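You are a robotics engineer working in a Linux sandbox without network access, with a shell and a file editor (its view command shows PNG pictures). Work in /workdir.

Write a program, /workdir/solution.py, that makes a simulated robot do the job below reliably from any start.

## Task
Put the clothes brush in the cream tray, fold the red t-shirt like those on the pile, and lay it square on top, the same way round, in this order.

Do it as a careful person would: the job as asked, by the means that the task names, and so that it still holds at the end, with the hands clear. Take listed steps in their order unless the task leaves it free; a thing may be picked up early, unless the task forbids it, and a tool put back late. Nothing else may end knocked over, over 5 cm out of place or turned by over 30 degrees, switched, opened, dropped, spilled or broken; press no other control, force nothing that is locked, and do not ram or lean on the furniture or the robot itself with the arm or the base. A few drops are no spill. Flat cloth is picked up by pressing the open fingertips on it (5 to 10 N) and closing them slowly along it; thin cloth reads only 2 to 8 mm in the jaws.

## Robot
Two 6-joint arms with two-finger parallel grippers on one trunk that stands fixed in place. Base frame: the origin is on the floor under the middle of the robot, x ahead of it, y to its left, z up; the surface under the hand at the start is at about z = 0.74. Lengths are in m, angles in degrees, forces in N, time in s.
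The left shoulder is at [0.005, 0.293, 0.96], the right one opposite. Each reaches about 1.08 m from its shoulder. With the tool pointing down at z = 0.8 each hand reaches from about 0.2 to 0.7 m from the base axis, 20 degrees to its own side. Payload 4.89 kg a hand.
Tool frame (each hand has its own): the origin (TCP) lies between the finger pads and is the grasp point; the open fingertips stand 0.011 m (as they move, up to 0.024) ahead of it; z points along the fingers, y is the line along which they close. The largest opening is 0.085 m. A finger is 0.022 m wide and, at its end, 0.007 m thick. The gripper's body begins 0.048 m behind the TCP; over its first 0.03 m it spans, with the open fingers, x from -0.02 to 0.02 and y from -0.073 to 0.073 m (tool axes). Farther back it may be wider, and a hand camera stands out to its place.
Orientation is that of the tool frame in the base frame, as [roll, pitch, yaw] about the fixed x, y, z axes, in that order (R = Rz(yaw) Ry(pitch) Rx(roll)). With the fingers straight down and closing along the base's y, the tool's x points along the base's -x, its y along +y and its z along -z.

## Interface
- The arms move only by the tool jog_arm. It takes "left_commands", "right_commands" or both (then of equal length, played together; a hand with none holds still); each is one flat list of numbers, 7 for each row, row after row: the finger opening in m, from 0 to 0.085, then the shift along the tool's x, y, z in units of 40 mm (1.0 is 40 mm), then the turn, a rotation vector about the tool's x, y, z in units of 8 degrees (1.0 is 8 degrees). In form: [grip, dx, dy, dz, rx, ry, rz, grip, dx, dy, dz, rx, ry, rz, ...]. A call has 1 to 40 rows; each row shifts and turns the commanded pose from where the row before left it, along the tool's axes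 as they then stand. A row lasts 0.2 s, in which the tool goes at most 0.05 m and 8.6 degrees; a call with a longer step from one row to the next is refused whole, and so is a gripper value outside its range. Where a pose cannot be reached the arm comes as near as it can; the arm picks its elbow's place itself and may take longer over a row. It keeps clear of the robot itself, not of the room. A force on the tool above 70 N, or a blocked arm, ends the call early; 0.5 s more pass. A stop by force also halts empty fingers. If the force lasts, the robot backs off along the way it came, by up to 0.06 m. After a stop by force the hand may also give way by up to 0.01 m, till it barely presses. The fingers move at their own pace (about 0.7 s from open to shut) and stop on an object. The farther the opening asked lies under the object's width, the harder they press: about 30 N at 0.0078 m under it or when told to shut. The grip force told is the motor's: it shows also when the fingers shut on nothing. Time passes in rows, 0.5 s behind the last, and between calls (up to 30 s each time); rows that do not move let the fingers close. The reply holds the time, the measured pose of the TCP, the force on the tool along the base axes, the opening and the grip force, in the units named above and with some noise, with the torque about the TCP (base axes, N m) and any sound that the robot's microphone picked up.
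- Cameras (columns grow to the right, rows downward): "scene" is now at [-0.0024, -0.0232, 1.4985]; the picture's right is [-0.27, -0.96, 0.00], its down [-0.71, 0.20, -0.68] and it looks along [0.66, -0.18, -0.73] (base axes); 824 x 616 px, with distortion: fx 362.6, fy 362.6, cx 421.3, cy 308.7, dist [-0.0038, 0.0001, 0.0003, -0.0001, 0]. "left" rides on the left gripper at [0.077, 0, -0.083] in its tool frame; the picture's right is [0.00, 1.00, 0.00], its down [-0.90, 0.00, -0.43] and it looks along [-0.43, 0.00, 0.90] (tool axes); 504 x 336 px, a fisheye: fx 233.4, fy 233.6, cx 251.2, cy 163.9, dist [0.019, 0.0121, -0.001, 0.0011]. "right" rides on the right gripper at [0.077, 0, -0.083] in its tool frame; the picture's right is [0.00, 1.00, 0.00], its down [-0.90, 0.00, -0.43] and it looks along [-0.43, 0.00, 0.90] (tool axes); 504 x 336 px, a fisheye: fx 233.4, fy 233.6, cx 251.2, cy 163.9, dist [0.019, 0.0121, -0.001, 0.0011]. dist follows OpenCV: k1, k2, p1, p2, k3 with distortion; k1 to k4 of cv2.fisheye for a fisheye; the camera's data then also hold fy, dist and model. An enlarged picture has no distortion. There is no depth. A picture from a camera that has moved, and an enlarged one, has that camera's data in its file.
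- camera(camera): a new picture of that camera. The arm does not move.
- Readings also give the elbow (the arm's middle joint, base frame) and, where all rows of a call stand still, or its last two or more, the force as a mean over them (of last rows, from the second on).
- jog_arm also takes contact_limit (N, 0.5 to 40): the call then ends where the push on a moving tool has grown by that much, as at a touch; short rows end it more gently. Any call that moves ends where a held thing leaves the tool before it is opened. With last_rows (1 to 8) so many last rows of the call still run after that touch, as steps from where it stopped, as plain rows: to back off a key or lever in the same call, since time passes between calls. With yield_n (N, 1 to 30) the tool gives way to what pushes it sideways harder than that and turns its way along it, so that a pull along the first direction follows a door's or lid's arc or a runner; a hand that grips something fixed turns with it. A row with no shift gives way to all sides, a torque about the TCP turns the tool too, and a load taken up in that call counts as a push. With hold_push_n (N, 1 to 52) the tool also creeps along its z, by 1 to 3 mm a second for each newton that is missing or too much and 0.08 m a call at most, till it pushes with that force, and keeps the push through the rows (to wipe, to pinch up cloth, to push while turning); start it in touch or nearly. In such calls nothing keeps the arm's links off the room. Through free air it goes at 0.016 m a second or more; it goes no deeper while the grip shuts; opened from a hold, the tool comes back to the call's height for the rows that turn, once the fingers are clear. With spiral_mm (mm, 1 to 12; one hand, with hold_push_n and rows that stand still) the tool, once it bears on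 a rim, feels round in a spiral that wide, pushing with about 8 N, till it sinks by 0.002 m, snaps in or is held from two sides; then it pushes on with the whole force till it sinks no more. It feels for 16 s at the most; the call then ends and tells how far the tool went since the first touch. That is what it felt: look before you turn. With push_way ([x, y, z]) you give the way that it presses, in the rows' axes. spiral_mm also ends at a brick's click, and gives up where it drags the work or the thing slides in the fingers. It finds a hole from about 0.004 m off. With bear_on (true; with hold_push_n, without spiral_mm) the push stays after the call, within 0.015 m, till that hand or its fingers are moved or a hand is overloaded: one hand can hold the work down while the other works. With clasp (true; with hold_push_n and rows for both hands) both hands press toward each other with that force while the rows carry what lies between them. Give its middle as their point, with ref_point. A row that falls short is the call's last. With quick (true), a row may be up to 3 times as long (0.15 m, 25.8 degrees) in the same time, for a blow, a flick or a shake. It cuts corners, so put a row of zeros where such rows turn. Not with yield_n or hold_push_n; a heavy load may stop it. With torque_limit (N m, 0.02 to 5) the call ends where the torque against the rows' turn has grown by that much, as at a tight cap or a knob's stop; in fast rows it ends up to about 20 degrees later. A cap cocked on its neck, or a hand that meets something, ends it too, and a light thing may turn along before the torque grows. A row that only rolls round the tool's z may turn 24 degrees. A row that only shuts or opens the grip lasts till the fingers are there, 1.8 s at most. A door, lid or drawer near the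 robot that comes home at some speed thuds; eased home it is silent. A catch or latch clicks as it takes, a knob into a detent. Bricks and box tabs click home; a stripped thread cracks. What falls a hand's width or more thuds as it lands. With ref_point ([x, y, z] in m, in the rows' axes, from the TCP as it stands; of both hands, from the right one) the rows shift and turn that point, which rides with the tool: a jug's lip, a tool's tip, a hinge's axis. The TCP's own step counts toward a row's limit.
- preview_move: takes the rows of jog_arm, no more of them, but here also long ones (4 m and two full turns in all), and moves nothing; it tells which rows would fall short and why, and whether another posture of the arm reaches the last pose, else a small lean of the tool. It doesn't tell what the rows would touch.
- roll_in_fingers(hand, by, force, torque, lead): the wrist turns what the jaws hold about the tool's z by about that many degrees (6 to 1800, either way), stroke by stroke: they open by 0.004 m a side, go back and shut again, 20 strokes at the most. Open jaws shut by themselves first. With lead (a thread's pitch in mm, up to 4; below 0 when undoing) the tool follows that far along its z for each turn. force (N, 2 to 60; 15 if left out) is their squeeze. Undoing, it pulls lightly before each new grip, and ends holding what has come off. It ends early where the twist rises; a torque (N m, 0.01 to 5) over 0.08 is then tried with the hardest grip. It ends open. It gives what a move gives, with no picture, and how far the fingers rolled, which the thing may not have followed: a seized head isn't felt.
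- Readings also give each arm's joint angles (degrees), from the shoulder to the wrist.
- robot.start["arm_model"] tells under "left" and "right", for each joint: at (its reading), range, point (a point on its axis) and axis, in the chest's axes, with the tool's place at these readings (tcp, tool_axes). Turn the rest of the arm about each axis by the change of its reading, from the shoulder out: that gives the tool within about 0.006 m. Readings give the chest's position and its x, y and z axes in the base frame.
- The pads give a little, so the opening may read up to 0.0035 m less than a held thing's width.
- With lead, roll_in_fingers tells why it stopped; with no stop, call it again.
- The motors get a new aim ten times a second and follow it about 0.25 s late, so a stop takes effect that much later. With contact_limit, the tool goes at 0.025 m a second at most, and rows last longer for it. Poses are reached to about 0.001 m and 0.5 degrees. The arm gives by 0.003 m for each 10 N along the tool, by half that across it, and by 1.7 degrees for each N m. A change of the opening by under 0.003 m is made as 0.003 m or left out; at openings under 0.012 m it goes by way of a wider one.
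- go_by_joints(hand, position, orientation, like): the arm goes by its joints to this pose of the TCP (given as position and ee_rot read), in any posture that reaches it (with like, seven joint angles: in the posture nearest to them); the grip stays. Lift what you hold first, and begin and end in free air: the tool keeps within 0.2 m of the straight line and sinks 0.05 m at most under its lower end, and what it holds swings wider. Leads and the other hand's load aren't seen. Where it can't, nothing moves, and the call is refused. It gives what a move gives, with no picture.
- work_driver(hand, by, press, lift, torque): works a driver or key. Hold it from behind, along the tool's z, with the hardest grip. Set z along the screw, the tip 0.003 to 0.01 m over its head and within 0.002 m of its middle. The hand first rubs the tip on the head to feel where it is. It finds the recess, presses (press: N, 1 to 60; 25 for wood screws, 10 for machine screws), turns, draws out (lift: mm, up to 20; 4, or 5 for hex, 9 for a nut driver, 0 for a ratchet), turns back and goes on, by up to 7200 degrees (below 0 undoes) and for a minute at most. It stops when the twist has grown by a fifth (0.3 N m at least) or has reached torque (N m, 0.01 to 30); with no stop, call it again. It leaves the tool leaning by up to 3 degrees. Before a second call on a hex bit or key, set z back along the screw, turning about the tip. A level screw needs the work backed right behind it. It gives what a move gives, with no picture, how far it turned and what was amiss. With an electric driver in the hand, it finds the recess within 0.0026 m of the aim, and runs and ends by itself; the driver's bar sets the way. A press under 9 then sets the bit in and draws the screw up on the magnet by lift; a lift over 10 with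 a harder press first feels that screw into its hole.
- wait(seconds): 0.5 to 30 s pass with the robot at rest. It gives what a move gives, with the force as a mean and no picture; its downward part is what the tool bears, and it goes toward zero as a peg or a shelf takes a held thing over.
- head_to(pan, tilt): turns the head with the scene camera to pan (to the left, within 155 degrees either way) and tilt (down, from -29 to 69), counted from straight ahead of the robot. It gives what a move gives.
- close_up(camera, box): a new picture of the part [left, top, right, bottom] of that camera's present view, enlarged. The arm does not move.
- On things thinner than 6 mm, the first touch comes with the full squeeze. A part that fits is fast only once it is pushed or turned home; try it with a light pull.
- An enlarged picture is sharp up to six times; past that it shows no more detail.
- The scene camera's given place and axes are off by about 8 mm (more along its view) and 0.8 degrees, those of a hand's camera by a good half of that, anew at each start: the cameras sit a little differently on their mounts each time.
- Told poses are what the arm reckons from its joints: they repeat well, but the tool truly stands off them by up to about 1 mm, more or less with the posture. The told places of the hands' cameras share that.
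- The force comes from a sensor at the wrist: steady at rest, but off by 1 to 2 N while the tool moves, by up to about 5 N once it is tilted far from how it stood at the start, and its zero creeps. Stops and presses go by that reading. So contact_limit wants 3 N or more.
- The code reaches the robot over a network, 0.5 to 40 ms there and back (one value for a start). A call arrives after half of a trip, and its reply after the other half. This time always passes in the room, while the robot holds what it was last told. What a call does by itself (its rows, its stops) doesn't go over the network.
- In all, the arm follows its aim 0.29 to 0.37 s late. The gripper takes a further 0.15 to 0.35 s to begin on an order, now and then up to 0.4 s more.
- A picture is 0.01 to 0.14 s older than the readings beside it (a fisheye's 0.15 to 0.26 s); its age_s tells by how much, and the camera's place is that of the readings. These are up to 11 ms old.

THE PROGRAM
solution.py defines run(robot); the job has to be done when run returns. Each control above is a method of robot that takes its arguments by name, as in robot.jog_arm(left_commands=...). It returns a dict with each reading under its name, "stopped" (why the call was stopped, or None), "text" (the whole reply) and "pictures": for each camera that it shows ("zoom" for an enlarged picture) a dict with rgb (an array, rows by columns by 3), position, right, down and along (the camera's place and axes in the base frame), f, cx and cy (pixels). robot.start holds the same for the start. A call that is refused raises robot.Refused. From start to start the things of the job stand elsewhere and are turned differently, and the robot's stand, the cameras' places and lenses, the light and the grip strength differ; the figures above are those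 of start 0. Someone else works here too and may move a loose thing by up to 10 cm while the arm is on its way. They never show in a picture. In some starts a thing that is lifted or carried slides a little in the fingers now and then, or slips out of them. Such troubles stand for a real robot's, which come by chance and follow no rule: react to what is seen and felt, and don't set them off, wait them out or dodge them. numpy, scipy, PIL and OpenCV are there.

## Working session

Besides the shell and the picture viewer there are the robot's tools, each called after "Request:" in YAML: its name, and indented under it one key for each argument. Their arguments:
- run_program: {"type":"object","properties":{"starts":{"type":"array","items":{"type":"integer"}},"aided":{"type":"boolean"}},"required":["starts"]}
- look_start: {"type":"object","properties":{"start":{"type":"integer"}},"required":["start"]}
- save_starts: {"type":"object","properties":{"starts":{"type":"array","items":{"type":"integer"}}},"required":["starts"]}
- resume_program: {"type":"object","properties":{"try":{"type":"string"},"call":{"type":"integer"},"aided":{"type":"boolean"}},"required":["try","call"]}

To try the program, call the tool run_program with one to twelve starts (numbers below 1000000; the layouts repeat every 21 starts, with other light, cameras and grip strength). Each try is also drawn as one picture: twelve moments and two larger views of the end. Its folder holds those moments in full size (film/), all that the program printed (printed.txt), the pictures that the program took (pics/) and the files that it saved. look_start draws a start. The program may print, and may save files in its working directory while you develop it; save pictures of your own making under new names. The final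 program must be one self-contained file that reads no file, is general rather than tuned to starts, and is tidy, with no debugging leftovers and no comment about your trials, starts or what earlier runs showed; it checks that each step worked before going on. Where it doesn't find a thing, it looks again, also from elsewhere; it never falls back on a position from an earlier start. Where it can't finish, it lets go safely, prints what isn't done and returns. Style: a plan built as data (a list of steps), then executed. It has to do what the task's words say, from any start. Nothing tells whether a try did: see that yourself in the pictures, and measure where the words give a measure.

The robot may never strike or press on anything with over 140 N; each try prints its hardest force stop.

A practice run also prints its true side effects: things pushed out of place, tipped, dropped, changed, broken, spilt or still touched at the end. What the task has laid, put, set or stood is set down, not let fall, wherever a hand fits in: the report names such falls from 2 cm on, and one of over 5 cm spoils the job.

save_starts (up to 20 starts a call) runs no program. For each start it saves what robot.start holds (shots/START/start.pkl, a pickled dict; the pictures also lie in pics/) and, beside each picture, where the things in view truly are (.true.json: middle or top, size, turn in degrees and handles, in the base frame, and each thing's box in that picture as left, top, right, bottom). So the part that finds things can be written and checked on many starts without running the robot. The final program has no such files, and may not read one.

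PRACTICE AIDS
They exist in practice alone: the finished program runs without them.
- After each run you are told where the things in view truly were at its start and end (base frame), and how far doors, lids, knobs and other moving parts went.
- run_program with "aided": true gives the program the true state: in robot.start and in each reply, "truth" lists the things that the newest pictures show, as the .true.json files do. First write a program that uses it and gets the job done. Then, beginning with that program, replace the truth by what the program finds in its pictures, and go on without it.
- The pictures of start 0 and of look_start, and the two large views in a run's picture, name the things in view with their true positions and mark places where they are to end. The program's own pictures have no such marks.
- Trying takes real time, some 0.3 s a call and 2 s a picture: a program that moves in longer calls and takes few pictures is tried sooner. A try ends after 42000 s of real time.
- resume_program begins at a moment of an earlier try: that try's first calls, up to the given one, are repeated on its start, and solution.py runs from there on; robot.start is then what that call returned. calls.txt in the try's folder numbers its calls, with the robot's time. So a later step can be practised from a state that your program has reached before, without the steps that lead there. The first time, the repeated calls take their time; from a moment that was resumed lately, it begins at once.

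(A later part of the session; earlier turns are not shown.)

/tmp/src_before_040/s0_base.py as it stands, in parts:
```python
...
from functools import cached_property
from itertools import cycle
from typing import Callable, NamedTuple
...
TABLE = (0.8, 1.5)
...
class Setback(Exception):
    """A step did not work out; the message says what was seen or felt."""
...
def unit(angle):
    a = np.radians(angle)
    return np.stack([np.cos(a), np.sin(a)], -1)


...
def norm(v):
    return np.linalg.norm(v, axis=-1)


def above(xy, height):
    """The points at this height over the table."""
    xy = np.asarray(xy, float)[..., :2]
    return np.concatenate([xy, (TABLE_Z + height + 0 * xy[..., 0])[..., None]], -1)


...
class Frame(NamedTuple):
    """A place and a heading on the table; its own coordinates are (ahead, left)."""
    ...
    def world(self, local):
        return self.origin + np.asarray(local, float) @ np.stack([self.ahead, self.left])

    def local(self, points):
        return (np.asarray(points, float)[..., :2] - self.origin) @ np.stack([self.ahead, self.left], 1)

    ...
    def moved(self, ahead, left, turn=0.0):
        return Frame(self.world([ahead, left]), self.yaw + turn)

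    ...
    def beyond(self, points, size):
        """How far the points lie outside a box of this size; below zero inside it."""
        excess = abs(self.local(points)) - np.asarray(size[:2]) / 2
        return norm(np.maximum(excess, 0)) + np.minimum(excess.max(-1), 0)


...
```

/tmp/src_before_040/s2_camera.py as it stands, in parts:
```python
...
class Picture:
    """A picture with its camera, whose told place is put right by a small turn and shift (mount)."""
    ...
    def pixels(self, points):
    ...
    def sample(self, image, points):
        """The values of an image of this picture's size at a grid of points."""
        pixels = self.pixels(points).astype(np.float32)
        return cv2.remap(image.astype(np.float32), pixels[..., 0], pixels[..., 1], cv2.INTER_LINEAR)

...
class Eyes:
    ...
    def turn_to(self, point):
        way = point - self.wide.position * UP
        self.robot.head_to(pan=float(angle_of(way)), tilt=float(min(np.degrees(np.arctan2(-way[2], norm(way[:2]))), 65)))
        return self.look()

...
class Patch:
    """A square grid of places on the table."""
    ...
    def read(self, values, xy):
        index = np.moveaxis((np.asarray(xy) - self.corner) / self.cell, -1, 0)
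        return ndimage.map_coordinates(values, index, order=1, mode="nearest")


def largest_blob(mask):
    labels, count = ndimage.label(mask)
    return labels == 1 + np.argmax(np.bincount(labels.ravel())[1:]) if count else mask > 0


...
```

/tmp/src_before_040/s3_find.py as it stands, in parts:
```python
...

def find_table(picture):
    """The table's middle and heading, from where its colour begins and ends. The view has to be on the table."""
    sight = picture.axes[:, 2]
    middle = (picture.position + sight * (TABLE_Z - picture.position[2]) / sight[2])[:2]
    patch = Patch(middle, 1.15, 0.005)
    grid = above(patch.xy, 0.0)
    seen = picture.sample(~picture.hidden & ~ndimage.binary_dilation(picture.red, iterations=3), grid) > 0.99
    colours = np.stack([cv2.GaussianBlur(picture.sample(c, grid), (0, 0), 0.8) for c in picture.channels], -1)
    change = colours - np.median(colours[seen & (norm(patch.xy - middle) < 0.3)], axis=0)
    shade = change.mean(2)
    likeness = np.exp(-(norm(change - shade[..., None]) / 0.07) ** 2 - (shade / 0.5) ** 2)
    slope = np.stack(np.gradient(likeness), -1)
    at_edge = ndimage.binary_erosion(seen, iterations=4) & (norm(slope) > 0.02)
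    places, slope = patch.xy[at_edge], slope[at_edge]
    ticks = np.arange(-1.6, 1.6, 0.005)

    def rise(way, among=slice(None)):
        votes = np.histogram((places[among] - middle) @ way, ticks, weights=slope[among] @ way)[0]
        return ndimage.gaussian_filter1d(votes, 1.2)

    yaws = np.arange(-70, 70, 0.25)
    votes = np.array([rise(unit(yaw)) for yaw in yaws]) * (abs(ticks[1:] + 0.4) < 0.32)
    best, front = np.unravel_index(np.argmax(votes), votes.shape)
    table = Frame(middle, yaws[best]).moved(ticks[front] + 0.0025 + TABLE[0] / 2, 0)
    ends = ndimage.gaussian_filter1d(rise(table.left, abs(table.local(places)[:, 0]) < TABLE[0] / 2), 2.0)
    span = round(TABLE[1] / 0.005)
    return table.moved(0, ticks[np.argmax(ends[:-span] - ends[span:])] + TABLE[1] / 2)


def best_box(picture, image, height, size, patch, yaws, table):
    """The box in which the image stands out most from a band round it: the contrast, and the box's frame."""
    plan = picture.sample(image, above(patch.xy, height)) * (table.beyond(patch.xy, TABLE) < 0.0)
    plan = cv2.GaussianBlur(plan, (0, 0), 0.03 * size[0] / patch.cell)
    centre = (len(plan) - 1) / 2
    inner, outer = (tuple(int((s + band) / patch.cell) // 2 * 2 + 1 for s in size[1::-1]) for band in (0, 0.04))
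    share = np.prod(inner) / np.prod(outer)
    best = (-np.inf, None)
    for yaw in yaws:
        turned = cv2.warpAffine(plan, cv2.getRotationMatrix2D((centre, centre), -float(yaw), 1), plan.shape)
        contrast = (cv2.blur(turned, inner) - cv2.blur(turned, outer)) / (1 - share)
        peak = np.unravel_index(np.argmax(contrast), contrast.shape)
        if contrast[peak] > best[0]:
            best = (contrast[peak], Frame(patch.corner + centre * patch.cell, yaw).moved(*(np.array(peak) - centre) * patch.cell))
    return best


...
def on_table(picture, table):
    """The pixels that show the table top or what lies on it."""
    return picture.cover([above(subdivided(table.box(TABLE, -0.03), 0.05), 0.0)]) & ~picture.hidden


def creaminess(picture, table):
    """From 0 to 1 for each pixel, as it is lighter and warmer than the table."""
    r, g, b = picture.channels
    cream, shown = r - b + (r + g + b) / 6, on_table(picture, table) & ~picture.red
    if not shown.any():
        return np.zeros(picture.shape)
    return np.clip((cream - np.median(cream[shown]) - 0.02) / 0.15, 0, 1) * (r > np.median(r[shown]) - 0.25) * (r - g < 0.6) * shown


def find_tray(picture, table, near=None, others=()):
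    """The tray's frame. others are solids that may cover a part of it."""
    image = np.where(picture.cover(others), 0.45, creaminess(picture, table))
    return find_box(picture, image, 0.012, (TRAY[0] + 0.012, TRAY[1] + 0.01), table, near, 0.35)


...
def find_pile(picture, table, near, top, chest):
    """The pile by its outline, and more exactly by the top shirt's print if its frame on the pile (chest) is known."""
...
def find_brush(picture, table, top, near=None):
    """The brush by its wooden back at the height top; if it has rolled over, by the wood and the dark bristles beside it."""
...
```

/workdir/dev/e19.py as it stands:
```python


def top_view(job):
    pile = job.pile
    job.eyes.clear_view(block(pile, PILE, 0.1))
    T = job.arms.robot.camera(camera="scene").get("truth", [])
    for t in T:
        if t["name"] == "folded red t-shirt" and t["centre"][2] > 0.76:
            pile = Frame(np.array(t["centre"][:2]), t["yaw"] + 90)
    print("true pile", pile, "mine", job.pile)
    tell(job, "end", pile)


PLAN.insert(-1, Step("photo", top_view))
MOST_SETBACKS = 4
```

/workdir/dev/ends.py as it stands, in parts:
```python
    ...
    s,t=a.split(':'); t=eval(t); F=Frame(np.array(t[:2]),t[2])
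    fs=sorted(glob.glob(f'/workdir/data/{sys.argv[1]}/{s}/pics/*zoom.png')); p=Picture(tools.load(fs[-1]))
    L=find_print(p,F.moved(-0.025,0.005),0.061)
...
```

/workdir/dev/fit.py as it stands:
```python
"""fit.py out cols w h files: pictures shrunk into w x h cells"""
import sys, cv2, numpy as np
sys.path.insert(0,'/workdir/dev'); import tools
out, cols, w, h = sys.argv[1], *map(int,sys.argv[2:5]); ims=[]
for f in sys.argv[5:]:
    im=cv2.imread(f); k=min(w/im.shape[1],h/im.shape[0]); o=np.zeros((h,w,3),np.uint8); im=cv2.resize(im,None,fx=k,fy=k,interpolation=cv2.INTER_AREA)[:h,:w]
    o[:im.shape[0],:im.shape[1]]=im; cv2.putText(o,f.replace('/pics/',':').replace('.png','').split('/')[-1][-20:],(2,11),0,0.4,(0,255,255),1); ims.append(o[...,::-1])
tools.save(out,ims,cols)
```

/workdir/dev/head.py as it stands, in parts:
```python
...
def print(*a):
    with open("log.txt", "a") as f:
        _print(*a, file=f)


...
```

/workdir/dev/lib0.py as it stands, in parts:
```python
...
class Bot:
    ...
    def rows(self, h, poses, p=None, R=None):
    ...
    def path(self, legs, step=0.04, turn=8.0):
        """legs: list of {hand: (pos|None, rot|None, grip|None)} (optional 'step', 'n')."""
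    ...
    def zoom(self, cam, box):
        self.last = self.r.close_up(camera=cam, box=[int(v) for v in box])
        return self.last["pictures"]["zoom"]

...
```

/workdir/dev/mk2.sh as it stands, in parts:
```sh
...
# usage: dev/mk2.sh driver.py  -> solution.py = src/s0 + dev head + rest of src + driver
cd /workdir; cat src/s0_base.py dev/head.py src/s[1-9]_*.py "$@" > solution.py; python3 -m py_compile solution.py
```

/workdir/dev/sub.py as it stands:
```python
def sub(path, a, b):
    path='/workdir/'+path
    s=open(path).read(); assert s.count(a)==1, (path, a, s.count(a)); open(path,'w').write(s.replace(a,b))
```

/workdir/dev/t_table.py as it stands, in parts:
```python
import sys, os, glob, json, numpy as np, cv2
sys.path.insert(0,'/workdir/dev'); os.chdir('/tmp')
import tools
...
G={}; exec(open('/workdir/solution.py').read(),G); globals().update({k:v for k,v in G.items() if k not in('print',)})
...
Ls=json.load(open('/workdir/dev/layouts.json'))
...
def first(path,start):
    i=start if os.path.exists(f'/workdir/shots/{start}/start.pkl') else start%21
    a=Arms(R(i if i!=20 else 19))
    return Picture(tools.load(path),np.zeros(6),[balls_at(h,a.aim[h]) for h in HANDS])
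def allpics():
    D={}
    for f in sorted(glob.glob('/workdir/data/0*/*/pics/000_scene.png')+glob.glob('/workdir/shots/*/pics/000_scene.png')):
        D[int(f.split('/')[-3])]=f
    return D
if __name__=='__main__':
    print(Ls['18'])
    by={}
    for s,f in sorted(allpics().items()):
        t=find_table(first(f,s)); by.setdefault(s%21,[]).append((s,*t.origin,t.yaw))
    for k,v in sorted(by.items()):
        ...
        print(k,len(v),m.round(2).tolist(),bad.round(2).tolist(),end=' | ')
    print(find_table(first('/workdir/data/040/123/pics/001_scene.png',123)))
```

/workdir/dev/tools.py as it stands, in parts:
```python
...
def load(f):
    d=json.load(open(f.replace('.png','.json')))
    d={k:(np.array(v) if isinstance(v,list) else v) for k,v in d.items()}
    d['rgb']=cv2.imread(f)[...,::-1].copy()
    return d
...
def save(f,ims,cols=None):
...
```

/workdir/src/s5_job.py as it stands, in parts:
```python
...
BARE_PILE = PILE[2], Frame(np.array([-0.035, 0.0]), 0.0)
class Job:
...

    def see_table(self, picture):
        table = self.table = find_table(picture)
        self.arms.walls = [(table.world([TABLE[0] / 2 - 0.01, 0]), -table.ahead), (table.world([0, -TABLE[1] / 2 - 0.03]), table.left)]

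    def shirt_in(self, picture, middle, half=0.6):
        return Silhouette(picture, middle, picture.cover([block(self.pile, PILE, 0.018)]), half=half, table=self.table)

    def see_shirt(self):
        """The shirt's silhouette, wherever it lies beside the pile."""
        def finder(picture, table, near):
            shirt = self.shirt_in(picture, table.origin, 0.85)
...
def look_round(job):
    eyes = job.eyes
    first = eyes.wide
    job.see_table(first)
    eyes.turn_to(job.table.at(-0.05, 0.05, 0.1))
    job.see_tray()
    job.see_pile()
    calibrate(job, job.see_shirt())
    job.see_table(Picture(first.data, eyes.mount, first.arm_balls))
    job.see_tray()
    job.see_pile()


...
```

View /tmp/m.png

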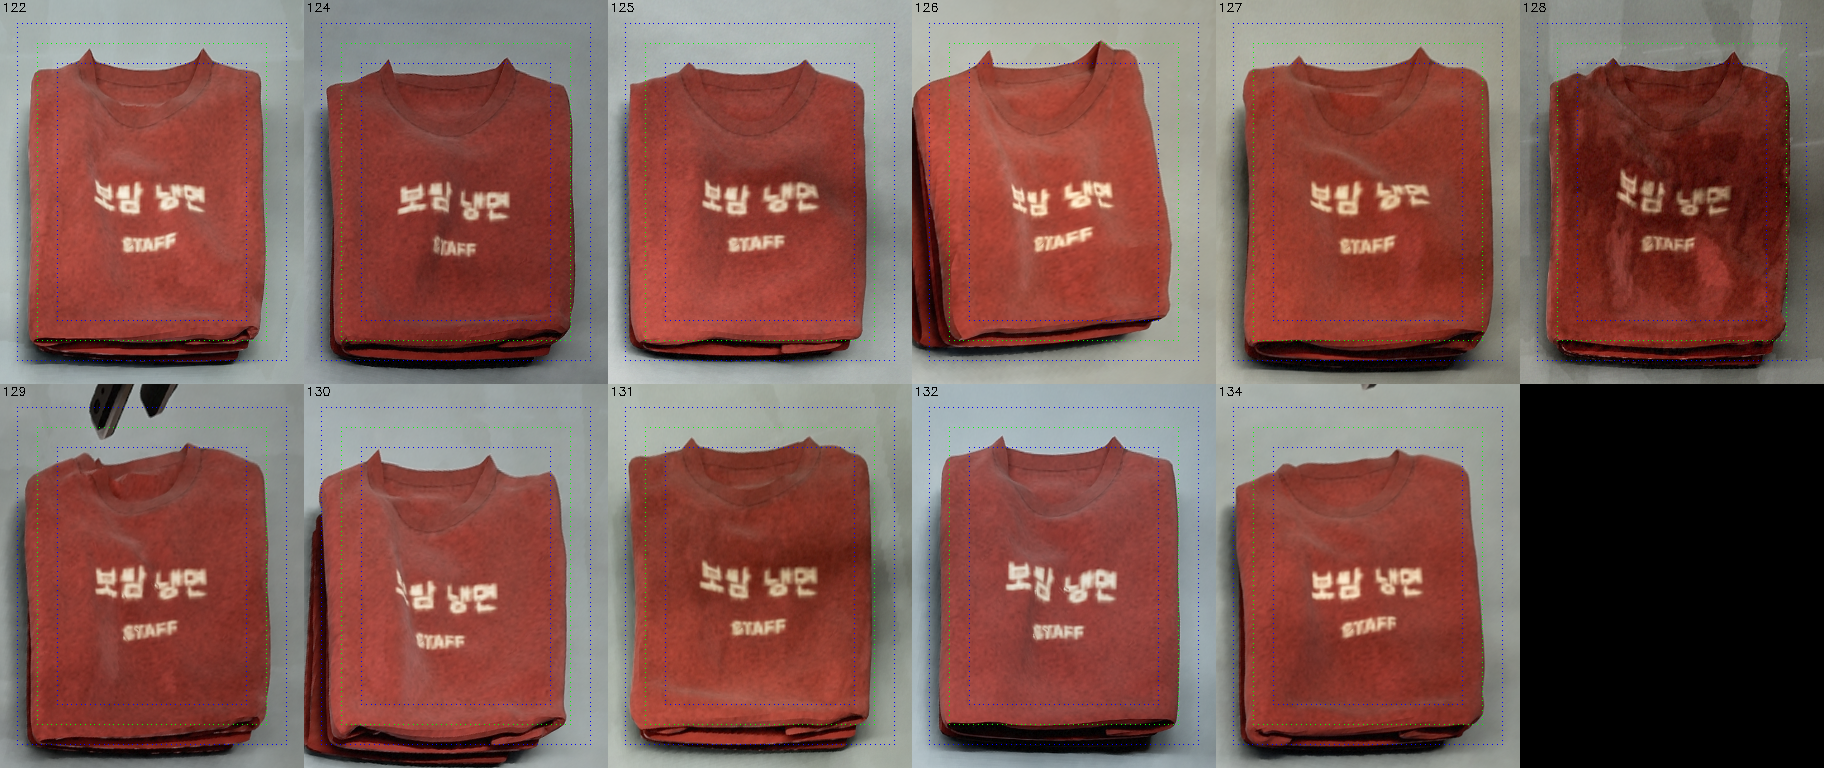

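```bash
cd /workdir && cp -r src data/src_040 && python3 - <<'F'
import sys; sys.path.insert(0,'/workdir/dev')
from sub import sub
s=open('/workdir/src/s3_find.py').read()
a=s.index('def find_table'); b=s.index('def best_box')
s=s[:a]+'''def find_table(picture):
    """The table's middle and heading, from where the colour round the red shirts begins and ends; None unless that fills it."""
    patch = Patch((0.7, 0.0), 1.6, 0.005)
    grid = above(patch.xy, 0.0)
    seen = picture.sample(~picture.hidden & ~ndimage.binary_dilation(picture.red, iterations=3), grid) > 0.99
    cloth = largest_blob(ndimage.binary_opening(picture.sample(picture.red, grid) > 0.5, iterations=3) & (norm(patch.xy) < 1.3))
    ring = seen & (abs(ndimage.distance_transform_edt(~cloth) * patch.cell - 0.1) < 0.07)
    if cloth.sum() < 200 or not ring.any():
        return None
    middle = patch.xy[cloth].mean(0)
    colours = np.stack([cv2.GaussianBlur(picture.sample(c, grid), (0, 0), 0.8) for c in picture.channels], -1)
    change = colours - np.median(colours[ring], axis=0)
    shade = change.mean(2)
    likeness = np.exp(-(norm(change - shade[..., None]) / 0.07) ** 2 - (shade / 0.5) ** 2)
    slope = np.stack(np.gradient(likeness), -1)
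    at_edge = ndimage.binary_erosion(seen, iterations=4) & (norm(slope) > 0.02)
    places, slope = patch.xy[at_edge], slope[at_edge]
    ticks = np.arange(-1.6, 1.6, 0.005)

    def rise(way, among=slice(None)):
        votes = np.histogram((places[among] - middle) @ way, ticks, weights=slope[among] @ way)[0]
        return ndimage.gaussian_filter1d(votes, 1.2)

    yaws = np.arange(-70, 70, 0.25)
    votes = np.array([rise(unit(yaw)) for yaw in yaws]) * (abs(ticks[1:] + 0.33) < 0.25)
    best, front = np.unravel_index(np.argmax(votes), votes.shape)
    table = Frame(middle, yaws[best]).moved(ticks[front] + 0.0025 + TABLE[0] / 2, 0)
    ends = ndimage.gaussian_filter1d(rise(table.left, abs(table.local(places)[:, 0]) < TABLE[0] / 2), 2.0)
    span = round(TABLE[1] / 0.005)
    table = table.moved(0, ticks[np.argmax(ends[:-span] - ends[span:])] + TABLE[1] / 2)
    top = seen & (table.beyond(patch.xy, TABLE) < 0)
    globals()["TABLE_FIT"] = (likeness[top] > 0.3).sum() / max(top.sum(), 1), top.sum() * patch.cell ** 2, cloth.sum(), ticks[front]  # DEV
    return table if (likeness[top] > 0.3).sum() > 0.85 * top.sum() else None


'''+s[b:]
open('/workdir/src/s3_find.py','w').write(s)
sub('src/s5_job.py','''    def see_table(self, picture):
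        table = self.table = find_table(picture)
        self.arms.walls = [(table.world([TABLE[0] / 2 - 0.01, 0]), -table.ahead), (table.world([0, -TABLE[1] / 2 - 0.03]), table.left)]
''','''    def see_table(self, picture):
        """Find the table in this picture, else by looking about. Gives the picture that shows it."""
        for picture in chain([picture], (self.eyes.turn_to(above(0.7 * unit(pan), 0.0)) for pan in (0, -35, 35, -70, 70))):
            table = find_table(picture)
            if table is not None:
                self.table = table
                self.arms.walls = [(table.world([TABLE[0] / 2 - 0.01, 0]), -table.ahead), (table.world([0, -TABLE[1] / 2 - 0.03]), table.left)]
                return picture
        raise Setback("the table is nowhere to be seen")
''')
sub('src/s5_job.py','''    first = eyes.wide
    job.see_table(first)
''','''    first = job.see_table(eyes.wide)
''')
sub('src/s0_base.py','import cycle','import chain, cycle')
sub('dev/t_table.py','''        t=find_table(first(f,s)); by''','''        t=find_table(first(f,s)); Q.append((*G['TABLE_FIT'],s))
        if t is None: print('NONE',s); continue
        by''')
sub('dev/t_table.py',"    print(Ls['18'])\n","    Q=[]\n")
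sub('dev/t_table.py',"    print(find_table(first('/workdir/data/040/123/pics/001_scene.png',123)))","    Q=np.array(Q); print(); print(Q[np.argsort(Q[:,0])[:5]].round(2).tolist(), Q.min(0), Q.max(0))")
F
sh dev/mk2.sh dev/e19.py; timeout 560 python3 dev/t_table.py
```

```text
NONE 0
NONE 50
NONE 60
NONE 70
NONE 88
NONE 94
NONE 102
NONE 133
0 5 [0.82, -0.34, 2.25] [] | 1 5 [0.9, -0.03, -2.5] [] | 2 4 [0.74, 0.01, -6.38] [] | 3 5 [0.79, -0.25, -1.5] [] | 4 3 [0.88, -0.17, 5.25] [] | 5 4 [0.77, 0.03, -0.25] [] | 6 5 [0.93, -0.16, -6.0] [] | 7 3 [0.68, -0.68, -41.75] [] | 8 4 [0.82, -0.12, 4.75] [[92.0, 0.82, -0.08, 5.0]] | 9 3 [0.85, -0.08, 1.0] [] | 10 2 [0.9, -0.1, 0.75] [] | 11 4 [0.93, -0.01, 7.5] [] | 12 4 [0.72, 0.16, 2.75] [] | 13 3 [0.86, -0.17, 0.0] [] | 14 3 [0.67, -0.17, -1.25] [] | 15 3 [0.79, -0.09, 5.0] [] | 16 3 [0.87, -0.17, 6.5] [] | 17 4 [0.89, 0.1, 7.38] [] | 18 2 [0.9, -0.05, -5.5] [] | 19 5 [0.7, -0.12, -3.25] [] | 20 1 [0.68, -0.09, -5.0] [] | 
[[0.44, 0.64, 2435.0, -0.3, 70.0], [0.73, 0.9, 3439.0, -0.3, 60.0], [0.8, 0.9, 3556.0, -0.29, 102.0], [0.81, 0.8, 3086.0, -0.28, 0.0], [0.82, 0.84, 3122.0, -0.3, 88.0]] [   0.444    0.638 2217.      -0.385    0.   ] [   0.978    0.935 3957.      -0.245  134.   ]
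```

View /workdir/runs/040_start126/film.png

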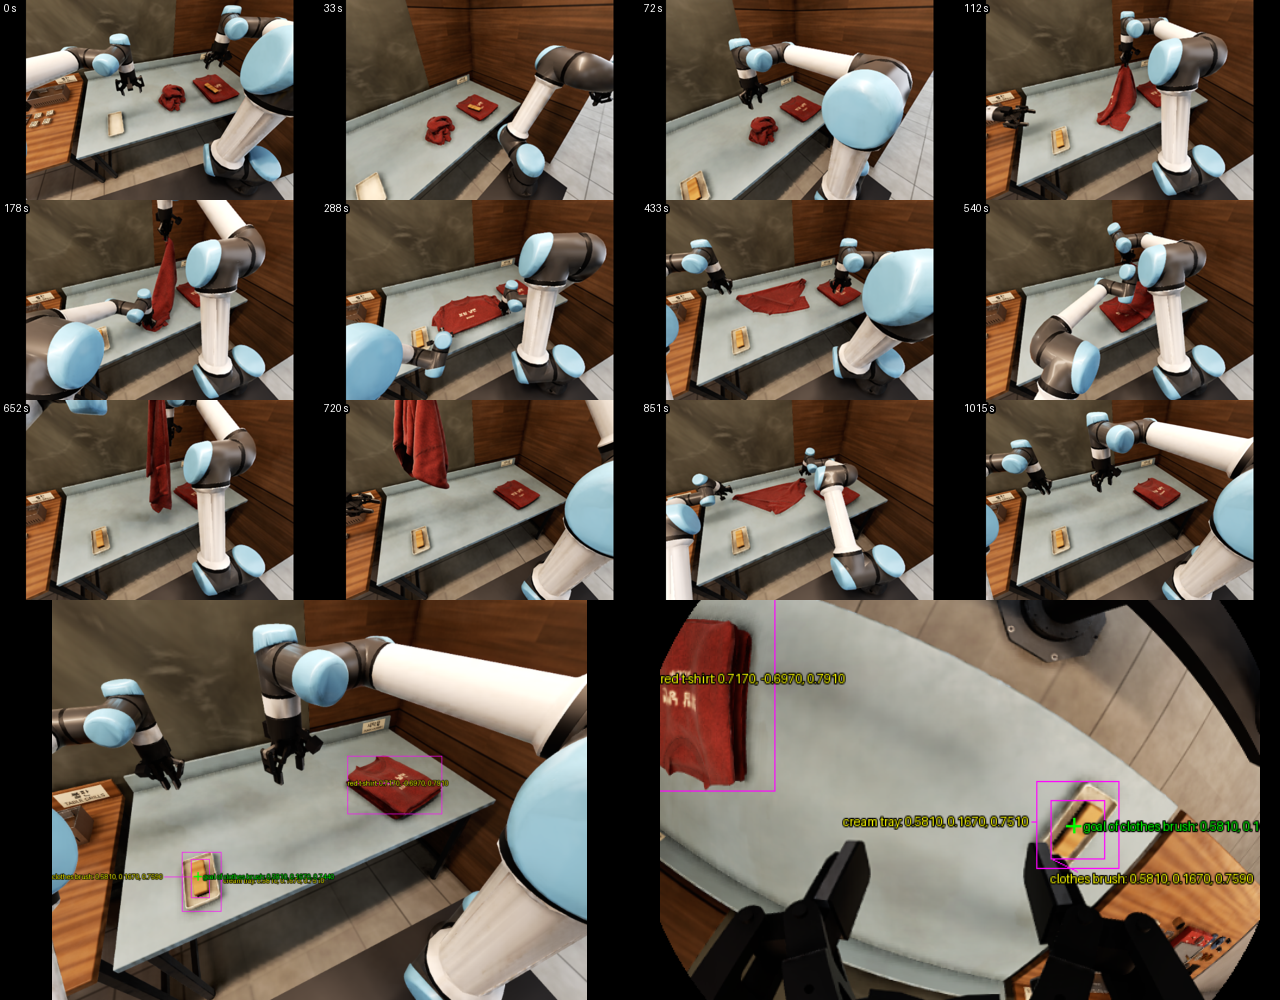

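Request:
save_starts:
  starts: [210,211,212,213,214,215,216,217,218,219,220,221,222,223,224,225,226,227,228,230]

```text
shots/210: start.pkl, pics/000_scene.true.json, pics/000_right.true.json, pics/000_left.true.json
shots/211: start.pkl, pics/000_scene.true.json, pics/000_right.true.json, pics/000_left.true.json
shots/212: start.pkl, pics/000_scene.true.json, pics/000_right.true.json, pics/000_left.true.json
shots/213: start.pkl, pics/000_scene.true.json, pics/000_right.true.json, pics/000_left.true.json
shots/214: start.pkl, pics/000_scene.true.json, pics/000_right.true.json, pics/000_left.true.json
shots/215: start.pkl, pics/000_scene.true.json, pics/000_right.true.json, pics/000_left.true.json
shots/216: start.pkl, pics/000_scene.true.json, pics/000_right.true.json, pics/000_left.true.json
shots/217: start.pkl, pics/000_scene.true.json, pics/000_right.true.json, pics/000_left.true.json
shots/218: start.pkl, pics/000_scene.true.json, pics/000_right.true.json, pics/000_left.true.json
shots/219: start.pkl, pics/000_scene.true.json, pics/000_right.true.json, pics/000_left.true.json
shots/220: start.pkl, pics/000_scene.true.json, pics/000_right.true.json, pics/000_left.true.json
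shots/221: start.pkl, pics/000_scene.true.json, pics/000_right.true.json, pics/000_left.true.json
shots/222: start.pkl, pics/000_scene.true.json, pics/000_right.true.json, pics/000_left.true.json
shots/223: start.pkl, pics/000_scene.true.json, pics/000_right.true.json, pics/000_left.true.json
shots/224: start.pkl, pics/000_scene.true.json, pics/000_right.true.json, pics/000_left.true.json
shots/225: start.pkl, pics/000_scene.true.json, pics/000_right.true.json, pics/000_left.true.json
shots/226: start.pkl, pics/000_scene.true.json, pics/000_right.true.json, pics/000_left.true.json
shots/227: start.pkl, pics/000_scene.true.json, pics/000_right.true.json, pics/000_left.true.json
shots/228: start.pkl, pics/000_scene.true.json, pics/000_right.true.json, pics/000_left.true.json
shots/230: start.pkl, pics/000_scene.true.json, pics/000_right.true.json, pics/000_left.true.json
```

```bash
cd /workdir && python3 - <<'F'
import sys; sys.path.insert(0,'/workdir/dev')
from sub import sub
sub('src/s3_find.py','''    cloth = largest_blob(ndimage.binary_opening(picture.sample(picture.red, grid) > 0.5, iterations=3) & (norm(patch.xy) < 1.3))
    ring = seen & (abs(ndimage.distance_transform_edt(~cloth) * patch.cell - 0.1) < 0.07)
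''','''    cloth = ndimage.binary_opening(picture.sample(picture.red, grid) > 0.5, iterations=8) & (norm(patch.xy) < 1.2)
    ring = seen & (abs(ndimage.distance_transform_edt(~cloth) * patch.cell - 0.11) < 0.07)
''')
sub('src/s3_find.py','patch.xy[cloth].mean(0)\n    colours','np.median(patch.xy[cloth], axis=0)\n    colours')
sub('src/s3_find.py','> 0.85 * top.sum()','> 0.6 * top.sum()')
sub('src/s3_find.py','''    return table if (like''','''    globals()["LIKE"] = np.stack([likeness * seen, likeness * seen * (1 - 0.4 * top), cloth + 0.3 * ring], -1)  # DEV
    return table if (like''')
sub('dev/t_table.py',"        if t is None","        IM[s]=(255*G['LIKE'][::-2,::-2]).astype(np.uint8)\n        if t is None")
sub('dev/t_table.py',"    Q=[]\n","    Q=[]; IM={}\n")
open('/workdir/dev/t_table.py','a').write("    tools.save('/tmp/m.png',[IM[int(s)] for s in Q[np.argsort(Q[:,0])[:4],-1]],4)\n")
F
sh dev/mk2.sh dev/e19.py; timeout 570 python3 dev/t_table.py
```

```text
0 7 [0.82, -0.34, 2.25] [] | 1 6 [0.9, -0.04, -2.5] [] | 2 5 [0.74, 0.01, -6.75] [] | 3 6 [0.8, -0.25, -1.62] [] | 4 5 [0.89, -0.17, 5.0] [[214.0, 0.9, -0.13, 4.5]] | 5 5 [0.78, 0.03, 0.0] [] | 6 6 [0.93, -0.17, -5.62] [] | 7 6 [0.66, -0.68, -41.5] [[133.0, 0.62, -0.7, -40.5]] | 8 6 [0.82, -0.12, 4.12] [] | 9 4 [0.84, -0.09, 1.0] [] | 10 4 [0.9, -0.1, 1.0] [] | 11 5 [0.93, -0.0, 7.0] [] | 12 5 [0.72, 0.15, 3.0] [] | 13 4 [0.86, -0.17, -0.12] [] | 14 4 [0.67, -0.18, -1.25] [] | 15 4 [0.79, -0.08, 5.0] [] | 16 4 [0.87, -0.17, 6.12] [] | 17 5 [0.89, 0.1, 7.5] [] | 18 5 [0.9, -0.06, -6.0] [] | 19 5 [0.7, -0.13, -3.5] [] | 20 2 [0.68, -0.09, -4.75] [] | 
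[[0.77, 0.9, 5139.0, -0.35, 60.0], [0.8, 0.79, 4096.0, -0.33, 70.0], [0.8, 0.84, 4026.0, -0.28, 88.0], [0.81, 0.88, 4681.0, -0.31, 50.0], [0.82, 0.88, 4454.0, -0.35, 94.0]] [   0.771    0.729 3878.      -0.42     0.   ] [   0.978    0.954 5690.      -0.25   230.   ]
```

View /tmp/m.png

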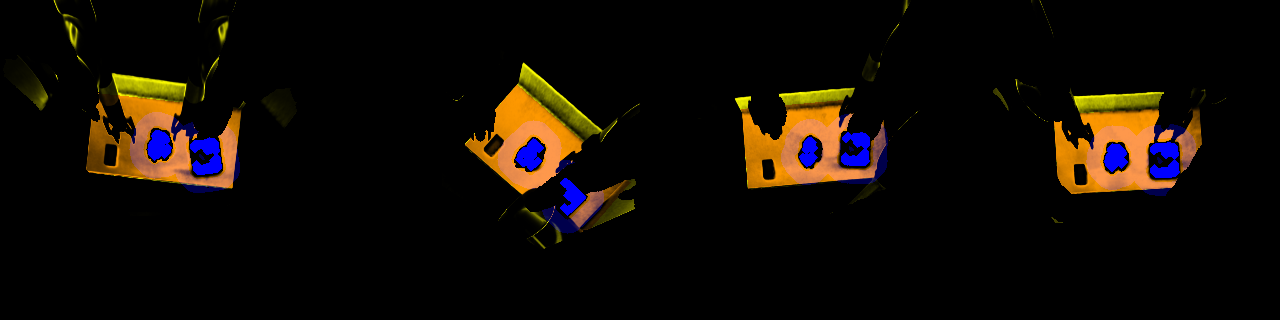

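```bash
cd /workdir && sed -i '/globals()\["LIKE"\]/d; /globals()\["TABLE_FIT"\]/d' src/s3_find.py && sh dev/mk2.sh dev/e19.py && nproc && cat > dev/t_all.py <<'F'
import sys; sys.path.insert(0,'/workdir/dev')
from t_table import *
from multiprocessing import Pool
def truth_of(l):
    i=l if l!=20 else 230; T={}
    for c in ['scene','left','right']:
        for t in json.load(open(f'/workdir/shots/{i}/pics/000_{c}.true.json'))['things']:
            if t['name']!='folded red t-shirt' or t['centre'][2]>.76: T[t['name']]=t
    return T
def one(a):
    s,f=a; C=[]
    G['print']=lambda *a: C.append(a[2][9:]) if a[0]=='   box' else 0
    p=first(f,s); t=find_table(p); T=truth_of(s%21); out=[s]
    for name,fn in (('cream tray',lambda:find_tray(p,t)),('folded red t-shirt',lambda:find_pile(p,t,None,*BARE_PILE)),('clothes brush',lambda:find_brush(p,t,0.069,np.array(T['folded red t-shirt']['centre'][:2])))):
        C.clear(); F=fn(); out+=[float(C[0]),9 if F is None else float(norm(F.origin-T[name]['centre'][:2]))]
    return out
if __name__=='__main__':
    cv2.setNumThreads(1)
    A=np.array(Pool(4).map(one,sorted(allpics().items())))
    np.set_printoptions(linewidth=200)
    print(np.percentile(A[:,1:],[0,5,50,95,100],axis=0)); print(A[(A[:,2::2]>0.06).any(1)|(A[:,1::2]<[.5,.6,.62]).any(1)])
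F
timeout 570 python3 dev/t_all.py
```

```text
2multiprocessing.pool.RemoteTraceback: 
"""
Traceback (most recent call last):
  File "/workdir/dev/t_all.py", line 15, in one
    C.clear(); F=fn(); out+=[float(C[0]),9 if F is None else float(norm(F.origin-T[name]['centre'][:2]))]
                                                                                 ~^^^^^^
KeyError: 'folded red t-shirt'
"""

The above exception was the direct cause of the following exception:

Traceback (most recent call last):
  File "/workdir/dev/t_all.py", line 19, in <module>
    A=np.array(Pool(4).map(one,sorted(allpics().items())))
               ~~~~~~~~~~~^^^^^^^^^^^^^^^^^^^^^^^^^^^^^^^
KeyError: 'folded red t-shirt'
```

```bash
cd /workdir && sed -i "s/^    return T$/    if l!=20: T['folded red t-shirt']={'centre':Ls[str(l)]['pile']}; T.setdefault('clothes brush',T['folded red t-shirt'])\n    return T/; s/Pool(4)/Pool(2)/" dev/t_all.py; timeout 570 python3 dev/t_all.py 2>&1 | tail -40
```

```text
[[0.32  0.001 0.45  0.001 0.    0.001]
 [0.471 0.004 0.5   0.005 0.027 0.005]
 [0.68  0.016 0.75  0.019 0.81  0.017]
 [0.77  0.042 0.8   9.    0.82  9.   ]
 [0.79  9.    0.8   9.    0.83  9.   ]]
[[  0.      0.77    0.016   0.45    9.      0.71    0.027]
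 [  4.      0.69    0.025   0.48    9.      0.18    9.   ]
 [  7.      0.64    0.016   0.5     0.527   0.      9.   ]
 [ 11.      0.72    0.015   0.5     9.      0.35    9.   ]
 [ 42.      0.78    0.004   0.5     9.      0.8     0.029]
 [ 44.      0.47    0.164   0.75    0.005   0.78    0.009]
 [ 46.      0.71    0.01    0.52    0.016   0.34    9.   ]
 [ 47.      0.47    0.02    0.8     0.032   0.77    0.029]
 [ 53.      0.69    0.03    0.51    0.396   0.35    9.   ]
 [ 60.      0.48    0.018   0.73    0.011   0.75    0.015]
 [ 63.      0.7     0.006   0.51    0.392   0.6     0.022]
 [ 64.      0.48    0.017   0.71    0.012   0.8     0.013]
 [ 69.      0.49    0.004   0.64    0.011   0.72    0.006]
 [ 70.      0.65    0.009   0.53    0.525   0.      9.   ]
 [ 75.      0.46    0.012   0.78    0.025   0.82    0.025]
 [ 84.      0.77    0.026   0.49    9.      0.76    0.026]
 [ 88.      0.67    0.029   0.57    0.04    0.57    0.049]
 [ 90.      0.65    0.039   0.6     0.039   0.6     0.018]
 [ 91.      0.68    0.036   0.52    0.531   0.01    9.   ]
 [ 95.      0.63    0.031   0.51    0.007   0.43    0.03 ]
 [105.      0.75    0.013   0.59    0.021   0.78    0.026]
 [112.      0.74    0.042   0.53    0.54    0.      9.   ]
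 [116.      0.74    0.009   0.51    0.39    0.35    9.   ]
 [130.      0.72    0.004   0.55    0.02    0.37    9.   ]
 [133.      0.43    0.134   0.49    9.      0.      9.   ]
 [212.      0.47    0.15    0.75    0.032   0.82    0.025]
 [216.      0.63    0.001   0.5     0.009   0.82    0.013]
 [217.      0.62    0.008   0.5     9.      0.      9.   ]
 [221.      0.73    0.023   0.51    0.384   0.37    0.049]
 [222.      0.32    9.      0.79    0.021   0.82    0.02 ]]
```

```bash
cd /workdir && python3 dev/fit.py /tmp/m.png 3 480 360 shots/212/pics/000_scene.png shots/222/pics/000_scene.png shots/217/pics/000_scene.png
```

```text
(no output)
```

View /tmp/m.png

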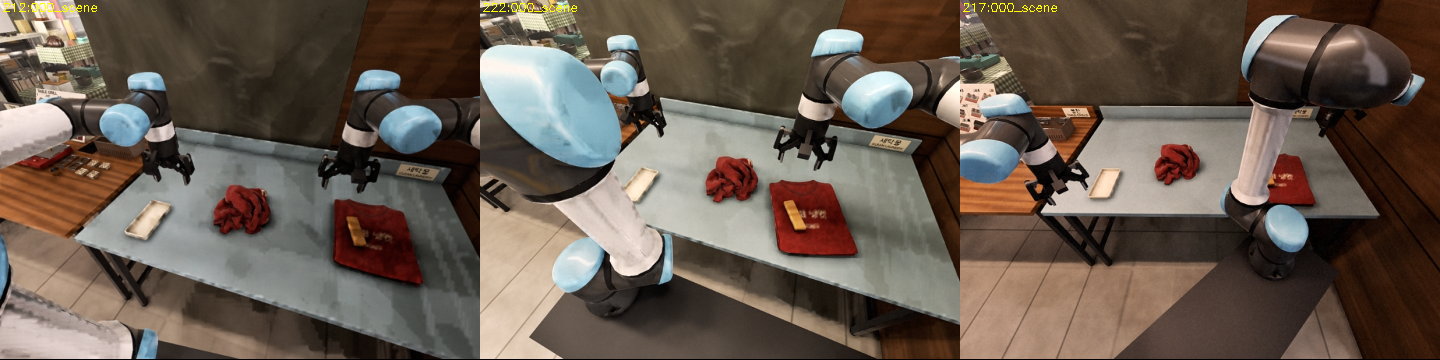

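```bash
cd /workdir && cat > /tmp/t.py <<'F'
import sys; sys.path.insert(0,'/workdir/dev')
from t_table import *
D=allpics(); ims=[]
for s in (212,44,222,133,47):
    p=first(D[s],s); t=find_table(p); c=creaminess(p,t)
    a,l=np.meshgrid(np.arange(0.42,-0.42,-.004),np.arange(0.78,-0.2,-.004),indexing='ij'); g=above(t.world(np.stack([a,l],-1)),0.012)
    ims.append(np.vstack([np.stack([p.sample(p.data['rgb'][...,k],g) for k in range(3)],-1),np.repeat(255*p.sample(c,g)[...,None],3,2)]).astype(np.uint8))
tools.save('/tmp/m.png',ims,5)
F
python3 /tmp/t.py
```

```text
(no output)
```

View /tmp/m.png

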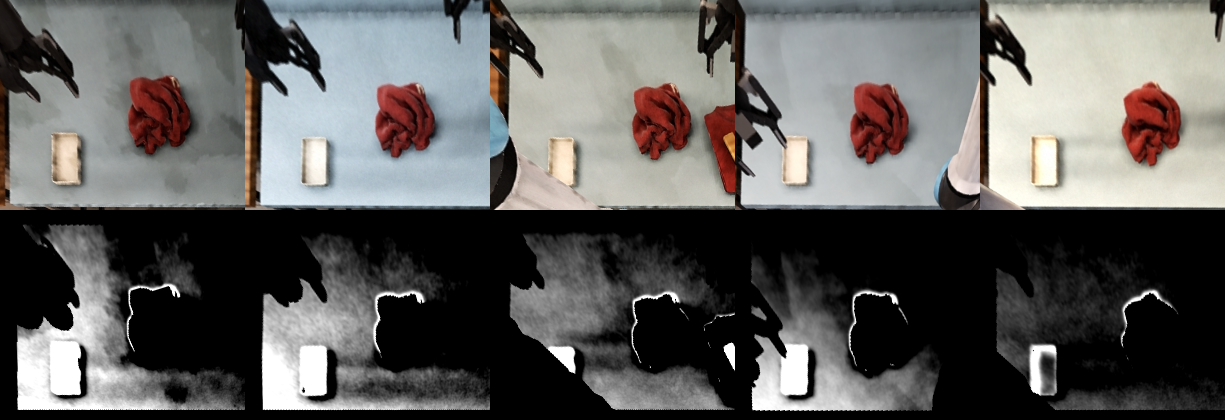

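```bash
cd /workdir && cat > dev/t_tray.py <<'F'
import sys; sys.path.insert(0,'/workdir/dev')
from t_all import *
def old(picture, table):
    r, g, b = picture.channels
    cream, shown = r - b + (r + g + b) / 6, on_table(picture, table) & ~picture.red
    return np.clip((cream - np.median(cream[shown]) - 0.02) / 0.15, 0, 1) * (r > np.median(r[shown]) - 0.25) * (r - g < 0.6) * shown
new=G['creaminess']
def one(a):
    s,f=a; C=[]
    G['print']=lambda *a: C.append(a[2][9:]) if a[0]=='   box' else 0
    p=first(f,s); t=find_table(p); tray=np.array(truth_of(s%21)['cream tray']['centre']); rows=[]
    P=[(p,None,0)]
    for z in sorted(glob.glob(os.path.dirname(f)+'/*zoom.png'))[:14]:
        q=Picture(tools.load(z)); px=q.pixels(tray)/q.shape[::-1]
        if len(P)==1: P.append((q,None,1))
        elif abs(px-.5).max()<.12 and q.span(0.5,tray[:2])<q.shape[1]: P.append((q,tray[:2],2)); break
    for q,near,k in P:
        out=[s,k]
        for fn in (old,new):
            G['creaminess']=fn; C.clear(); F=find_tray(q,t,near); out+=[float(C[0]),9 if F is None else float(norm(F.origin-tray[:2]))]
        rows.append(out)
    return rows
if __name__=='__main__':
    cv2.setNumThreads(1)
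    A=np.array(sum(Pool(2).map(one,sorted(allpics().items())),[]))
    for k in range(3): print(k,(A[:,1]==k).sum(),np.percentile(A[A[:,1]==k][:,2::2],[0,5,50],axis=0).T.round(2).tolist())
    print(A[(A[:,3::2]>0.06).any(1)|(A[:,2::2]<.45).any(1)])
F
python3 - <<'F'
import sys; sys.path.insert(0,'/workdir/dev')
from sub import sub
sub('src/s3_find.py','''def creaminess(picture, table):
    """From 0 to 1 for each pixel, as it is lighter and warmer than the table."""
    r, g, b = picture.channels
    cream, shown = r - b + (r + g + b) / 6, on_table(picture, table) & ~picture.red
    if not shown.any():
        return np.zeros(picture.shape)
    return np.clip((cream - np.median(cream[shown]) - 0.02) / 0.15, 0, 1) * (r > np.median(r[shown]) - 0.25) * (r - g < 0.6) * shown
''','''def levelled(image, among):
    """The image less the even slope that most of these pixels follow, as the light falls off."""
    terms = np.stack([*np.indices(image.shape) / len(image), np.ones(image.shape)], -1)
    places, values = terms[among][::61], image[among][::61]
    return image - terms @ least_squares(lambda k: places @ k - values, [0, 0, np.median(values)], loss="soft_l1", f_scale=0.01).x


def creaminess(picture, table):
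    """From 0 to 1 for each pixel, as it is lighter and warmer than the table."""
    r, g, b = picture.channels
    shown = on_table(picture, table) & ~picture.red
    if not shown.any():
        return np.zeros(picture.shape)
    cream = levelled(r - b + (r + g + b) / 6, shown)
    return np.clip((cream - 0.02) / 0.13, 0, 1) * (levelled(r, shown) > -0.25) * (r - g < 0.6) * shown
''')
F
sh dev/mk2.sh dev/e19.py; timeout 575 python3 dev/t_tray.py 2>&1 | tail -30
```

```text
0 103 [[0.32, 0.47, 0.68], [0.32, 0.67, 0.79]]
1 63 [[0.34, 0.54, 0.71], [0.32, 0.69, 0.78]]
2 48 [[0.35, 0.51, 0.8], [0.31, 0.52, 0.82]]
[[ 44.      0.      0.47    0.164   0.75    0.004]
 [ 46.      2.      0.59    0.215   0.52    0.212]
 [ 47.      0.      0.47    0.02    0.32    9.   ]
 [ 47.      1.      0.34    9.      0.32    9.   ]
 [ 47.      2.      0.35    9.      0.31    9.   ]
 [ 50.      2.      0.61    0.212   0.56    0.207]
 [ 64.      0.      0.48    0.017   0.33    9.   ]
 [ 64.      1.      0.51    0.014   0.39    0.855]
 [ 92.      2.      0.6     0.212   0.52    0.204]
 [103.      2.      0.57    0.227   0.68    0.225]
 [130.      2.      0.53    0.223   0.52    0.226]
 [133.      0.      0.43    0.134   0.78    0.027]
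 [212.      0.      0.47    0.15    0.77    0.027]
 [222.      0.      0.32    9.      0.32    9.   ]]
```

```bash
cd /workdir && cat > /tmp/t.py <<'F'
import sys; sys.path.insert(0,'/workdir/dev')
from t_all import *
D=allpics(); ims=[]; br=[]
for s,f in D.items():
    d=tools.load(f); p=Picture(d); tr=np.array(truth_of(s%21)['cream tray']['centre'])
    q=p.pixels(np.array([tr,tr+[0.03,-0.13,-0.01]])).astype(int); br.append((int(d['rgb'][q[1,1],q[1,0]].sum()),s,d['rgb'][q[:,1],q[:,0]].tolist()))
br.sort(); print(br[-6:],br[:3])
for s in (47,64,br[-3][1],br[0][1],212):
    p=first(D[s],s); t=find_table(p); c=creaminess(p,t); r,g_,b=p.channels; w=np.clip((levelled(r-b,on_table(p,t)&~p.red)-0.01)/0.1,0,1)
    a,l=np.meshgrid(np.arange(0.0,-0.42,-.003),np.arange(0.78,0.1,-.003),indexing='ij'); g=above(t.world(np.stack([a,l],-1)),0.012)
    ims.append(np.vstack([np.stack([p.sample(p.data['rgb'][...,k],g) for k in range(3)],-1)]+[np.repeat(255*p.sample(x,g)[...,None],3,2) for x in (c,w)]).astype(np.uint8))
tools.save('/tmp/m.png',ims,5)
F
python3 /tmp/t.py
```

```text
[(652, 17, [[255, 254, 248], [213, 223, 216]]), (655, 47, [[255, 254, 237], [221, 223, 211]]), (659, 101, [[252, 252, 239], [221, 221, 217]]), (683, 7, [[246, 254, 253], [209, 232, 242]]), (683, 48, [[255, 255, 255], [219, 231, 233]]), (720, 64, [[255, 255, 254], [237, 242, 241]])] [(342, 0, [[220, 193, 147], [119, 120, 103]]), (358, 95, [[182, 170, 150], [120, 122, 116]]), (401, 227, [[203, 190, 171], [129, 137, 135]])]
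```

View /tmp/m.png

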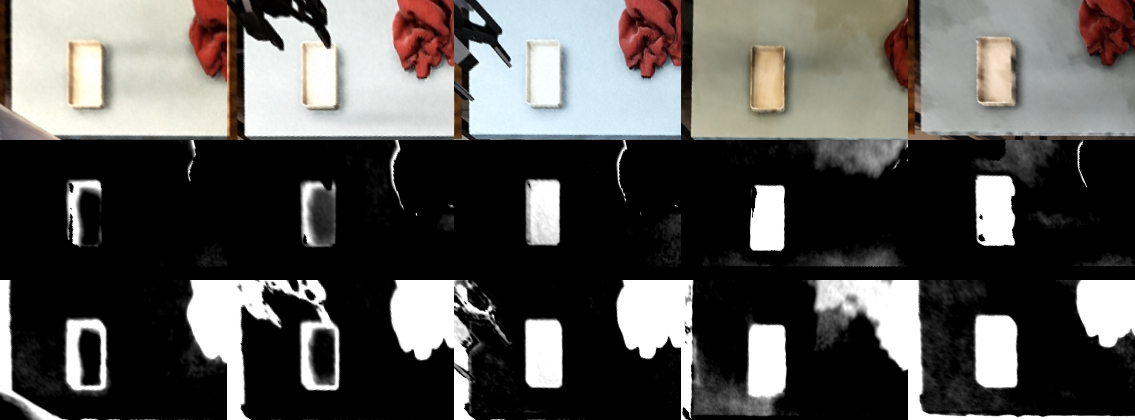

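```bash
cd /workdir && python3 - <<'F'
import sys; sys.path.insert(0,'/workdir/dev')
from sub import sub
sub('src/s3_find.py','''    cream = levelled(r - b + (r + g + b) / 6, shown)
    return np.clip((cream - 0.02) / 0.13, 0, 1) * (levelled(r, shown) > -0.25) * (r - g < 0.6) * shown
''','''    cream, light = levelled(r - b + (r + g + b) / 6, shown), levelled(r, shown)
    overexposed = (r > np.log(253)) & (light > 0.04)
    return np.clip((cream - 0.02) / 0.14, overexposed, 1) * (light > -0.25) * (r - g < 0.6) * shown
''')
F
sh dev/mk2.sh dev/e19.py; timeout 575 python3 dev/t_tray.py 2>&1 | tail -30
```

```text
0 103 [[0.32, 0.47, 0.68], [0.32, 0.74, 0.79]]
1 63 [[0.34, 0.54, 0.71], [0.66, 0.75, 0.79]]
2 48 [[0.35, 0.51, 0.8], [0.52, 0.53, 0.82]]
[[ 44.      0.      0.47    0.164   0.74    0.004]
 [ 46.      2.      0.59    0.215   0.53    0.212]
 [ 47.      1.      0.34    9.      0.66    0.016]
 [ 47.      2.      0.35    9.      0.79    0.015]
 [ 50.      2.      0.61    0.212   0.56    0.207]
 [ 92.      2.      0.6     0.212   0.52    0.204]
 [103.      2.      0.57    0.227   0.67    0.225]
 [130.      2.      0.53    0.223   0.52    0.226]
 [133.      0.      0.43    0.134   0.78    0.027]
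 [212.      0.      0.47    0.15    0.77    0.027]
 [222.      0.      0.32    9.      0.32    9.   ]]
```

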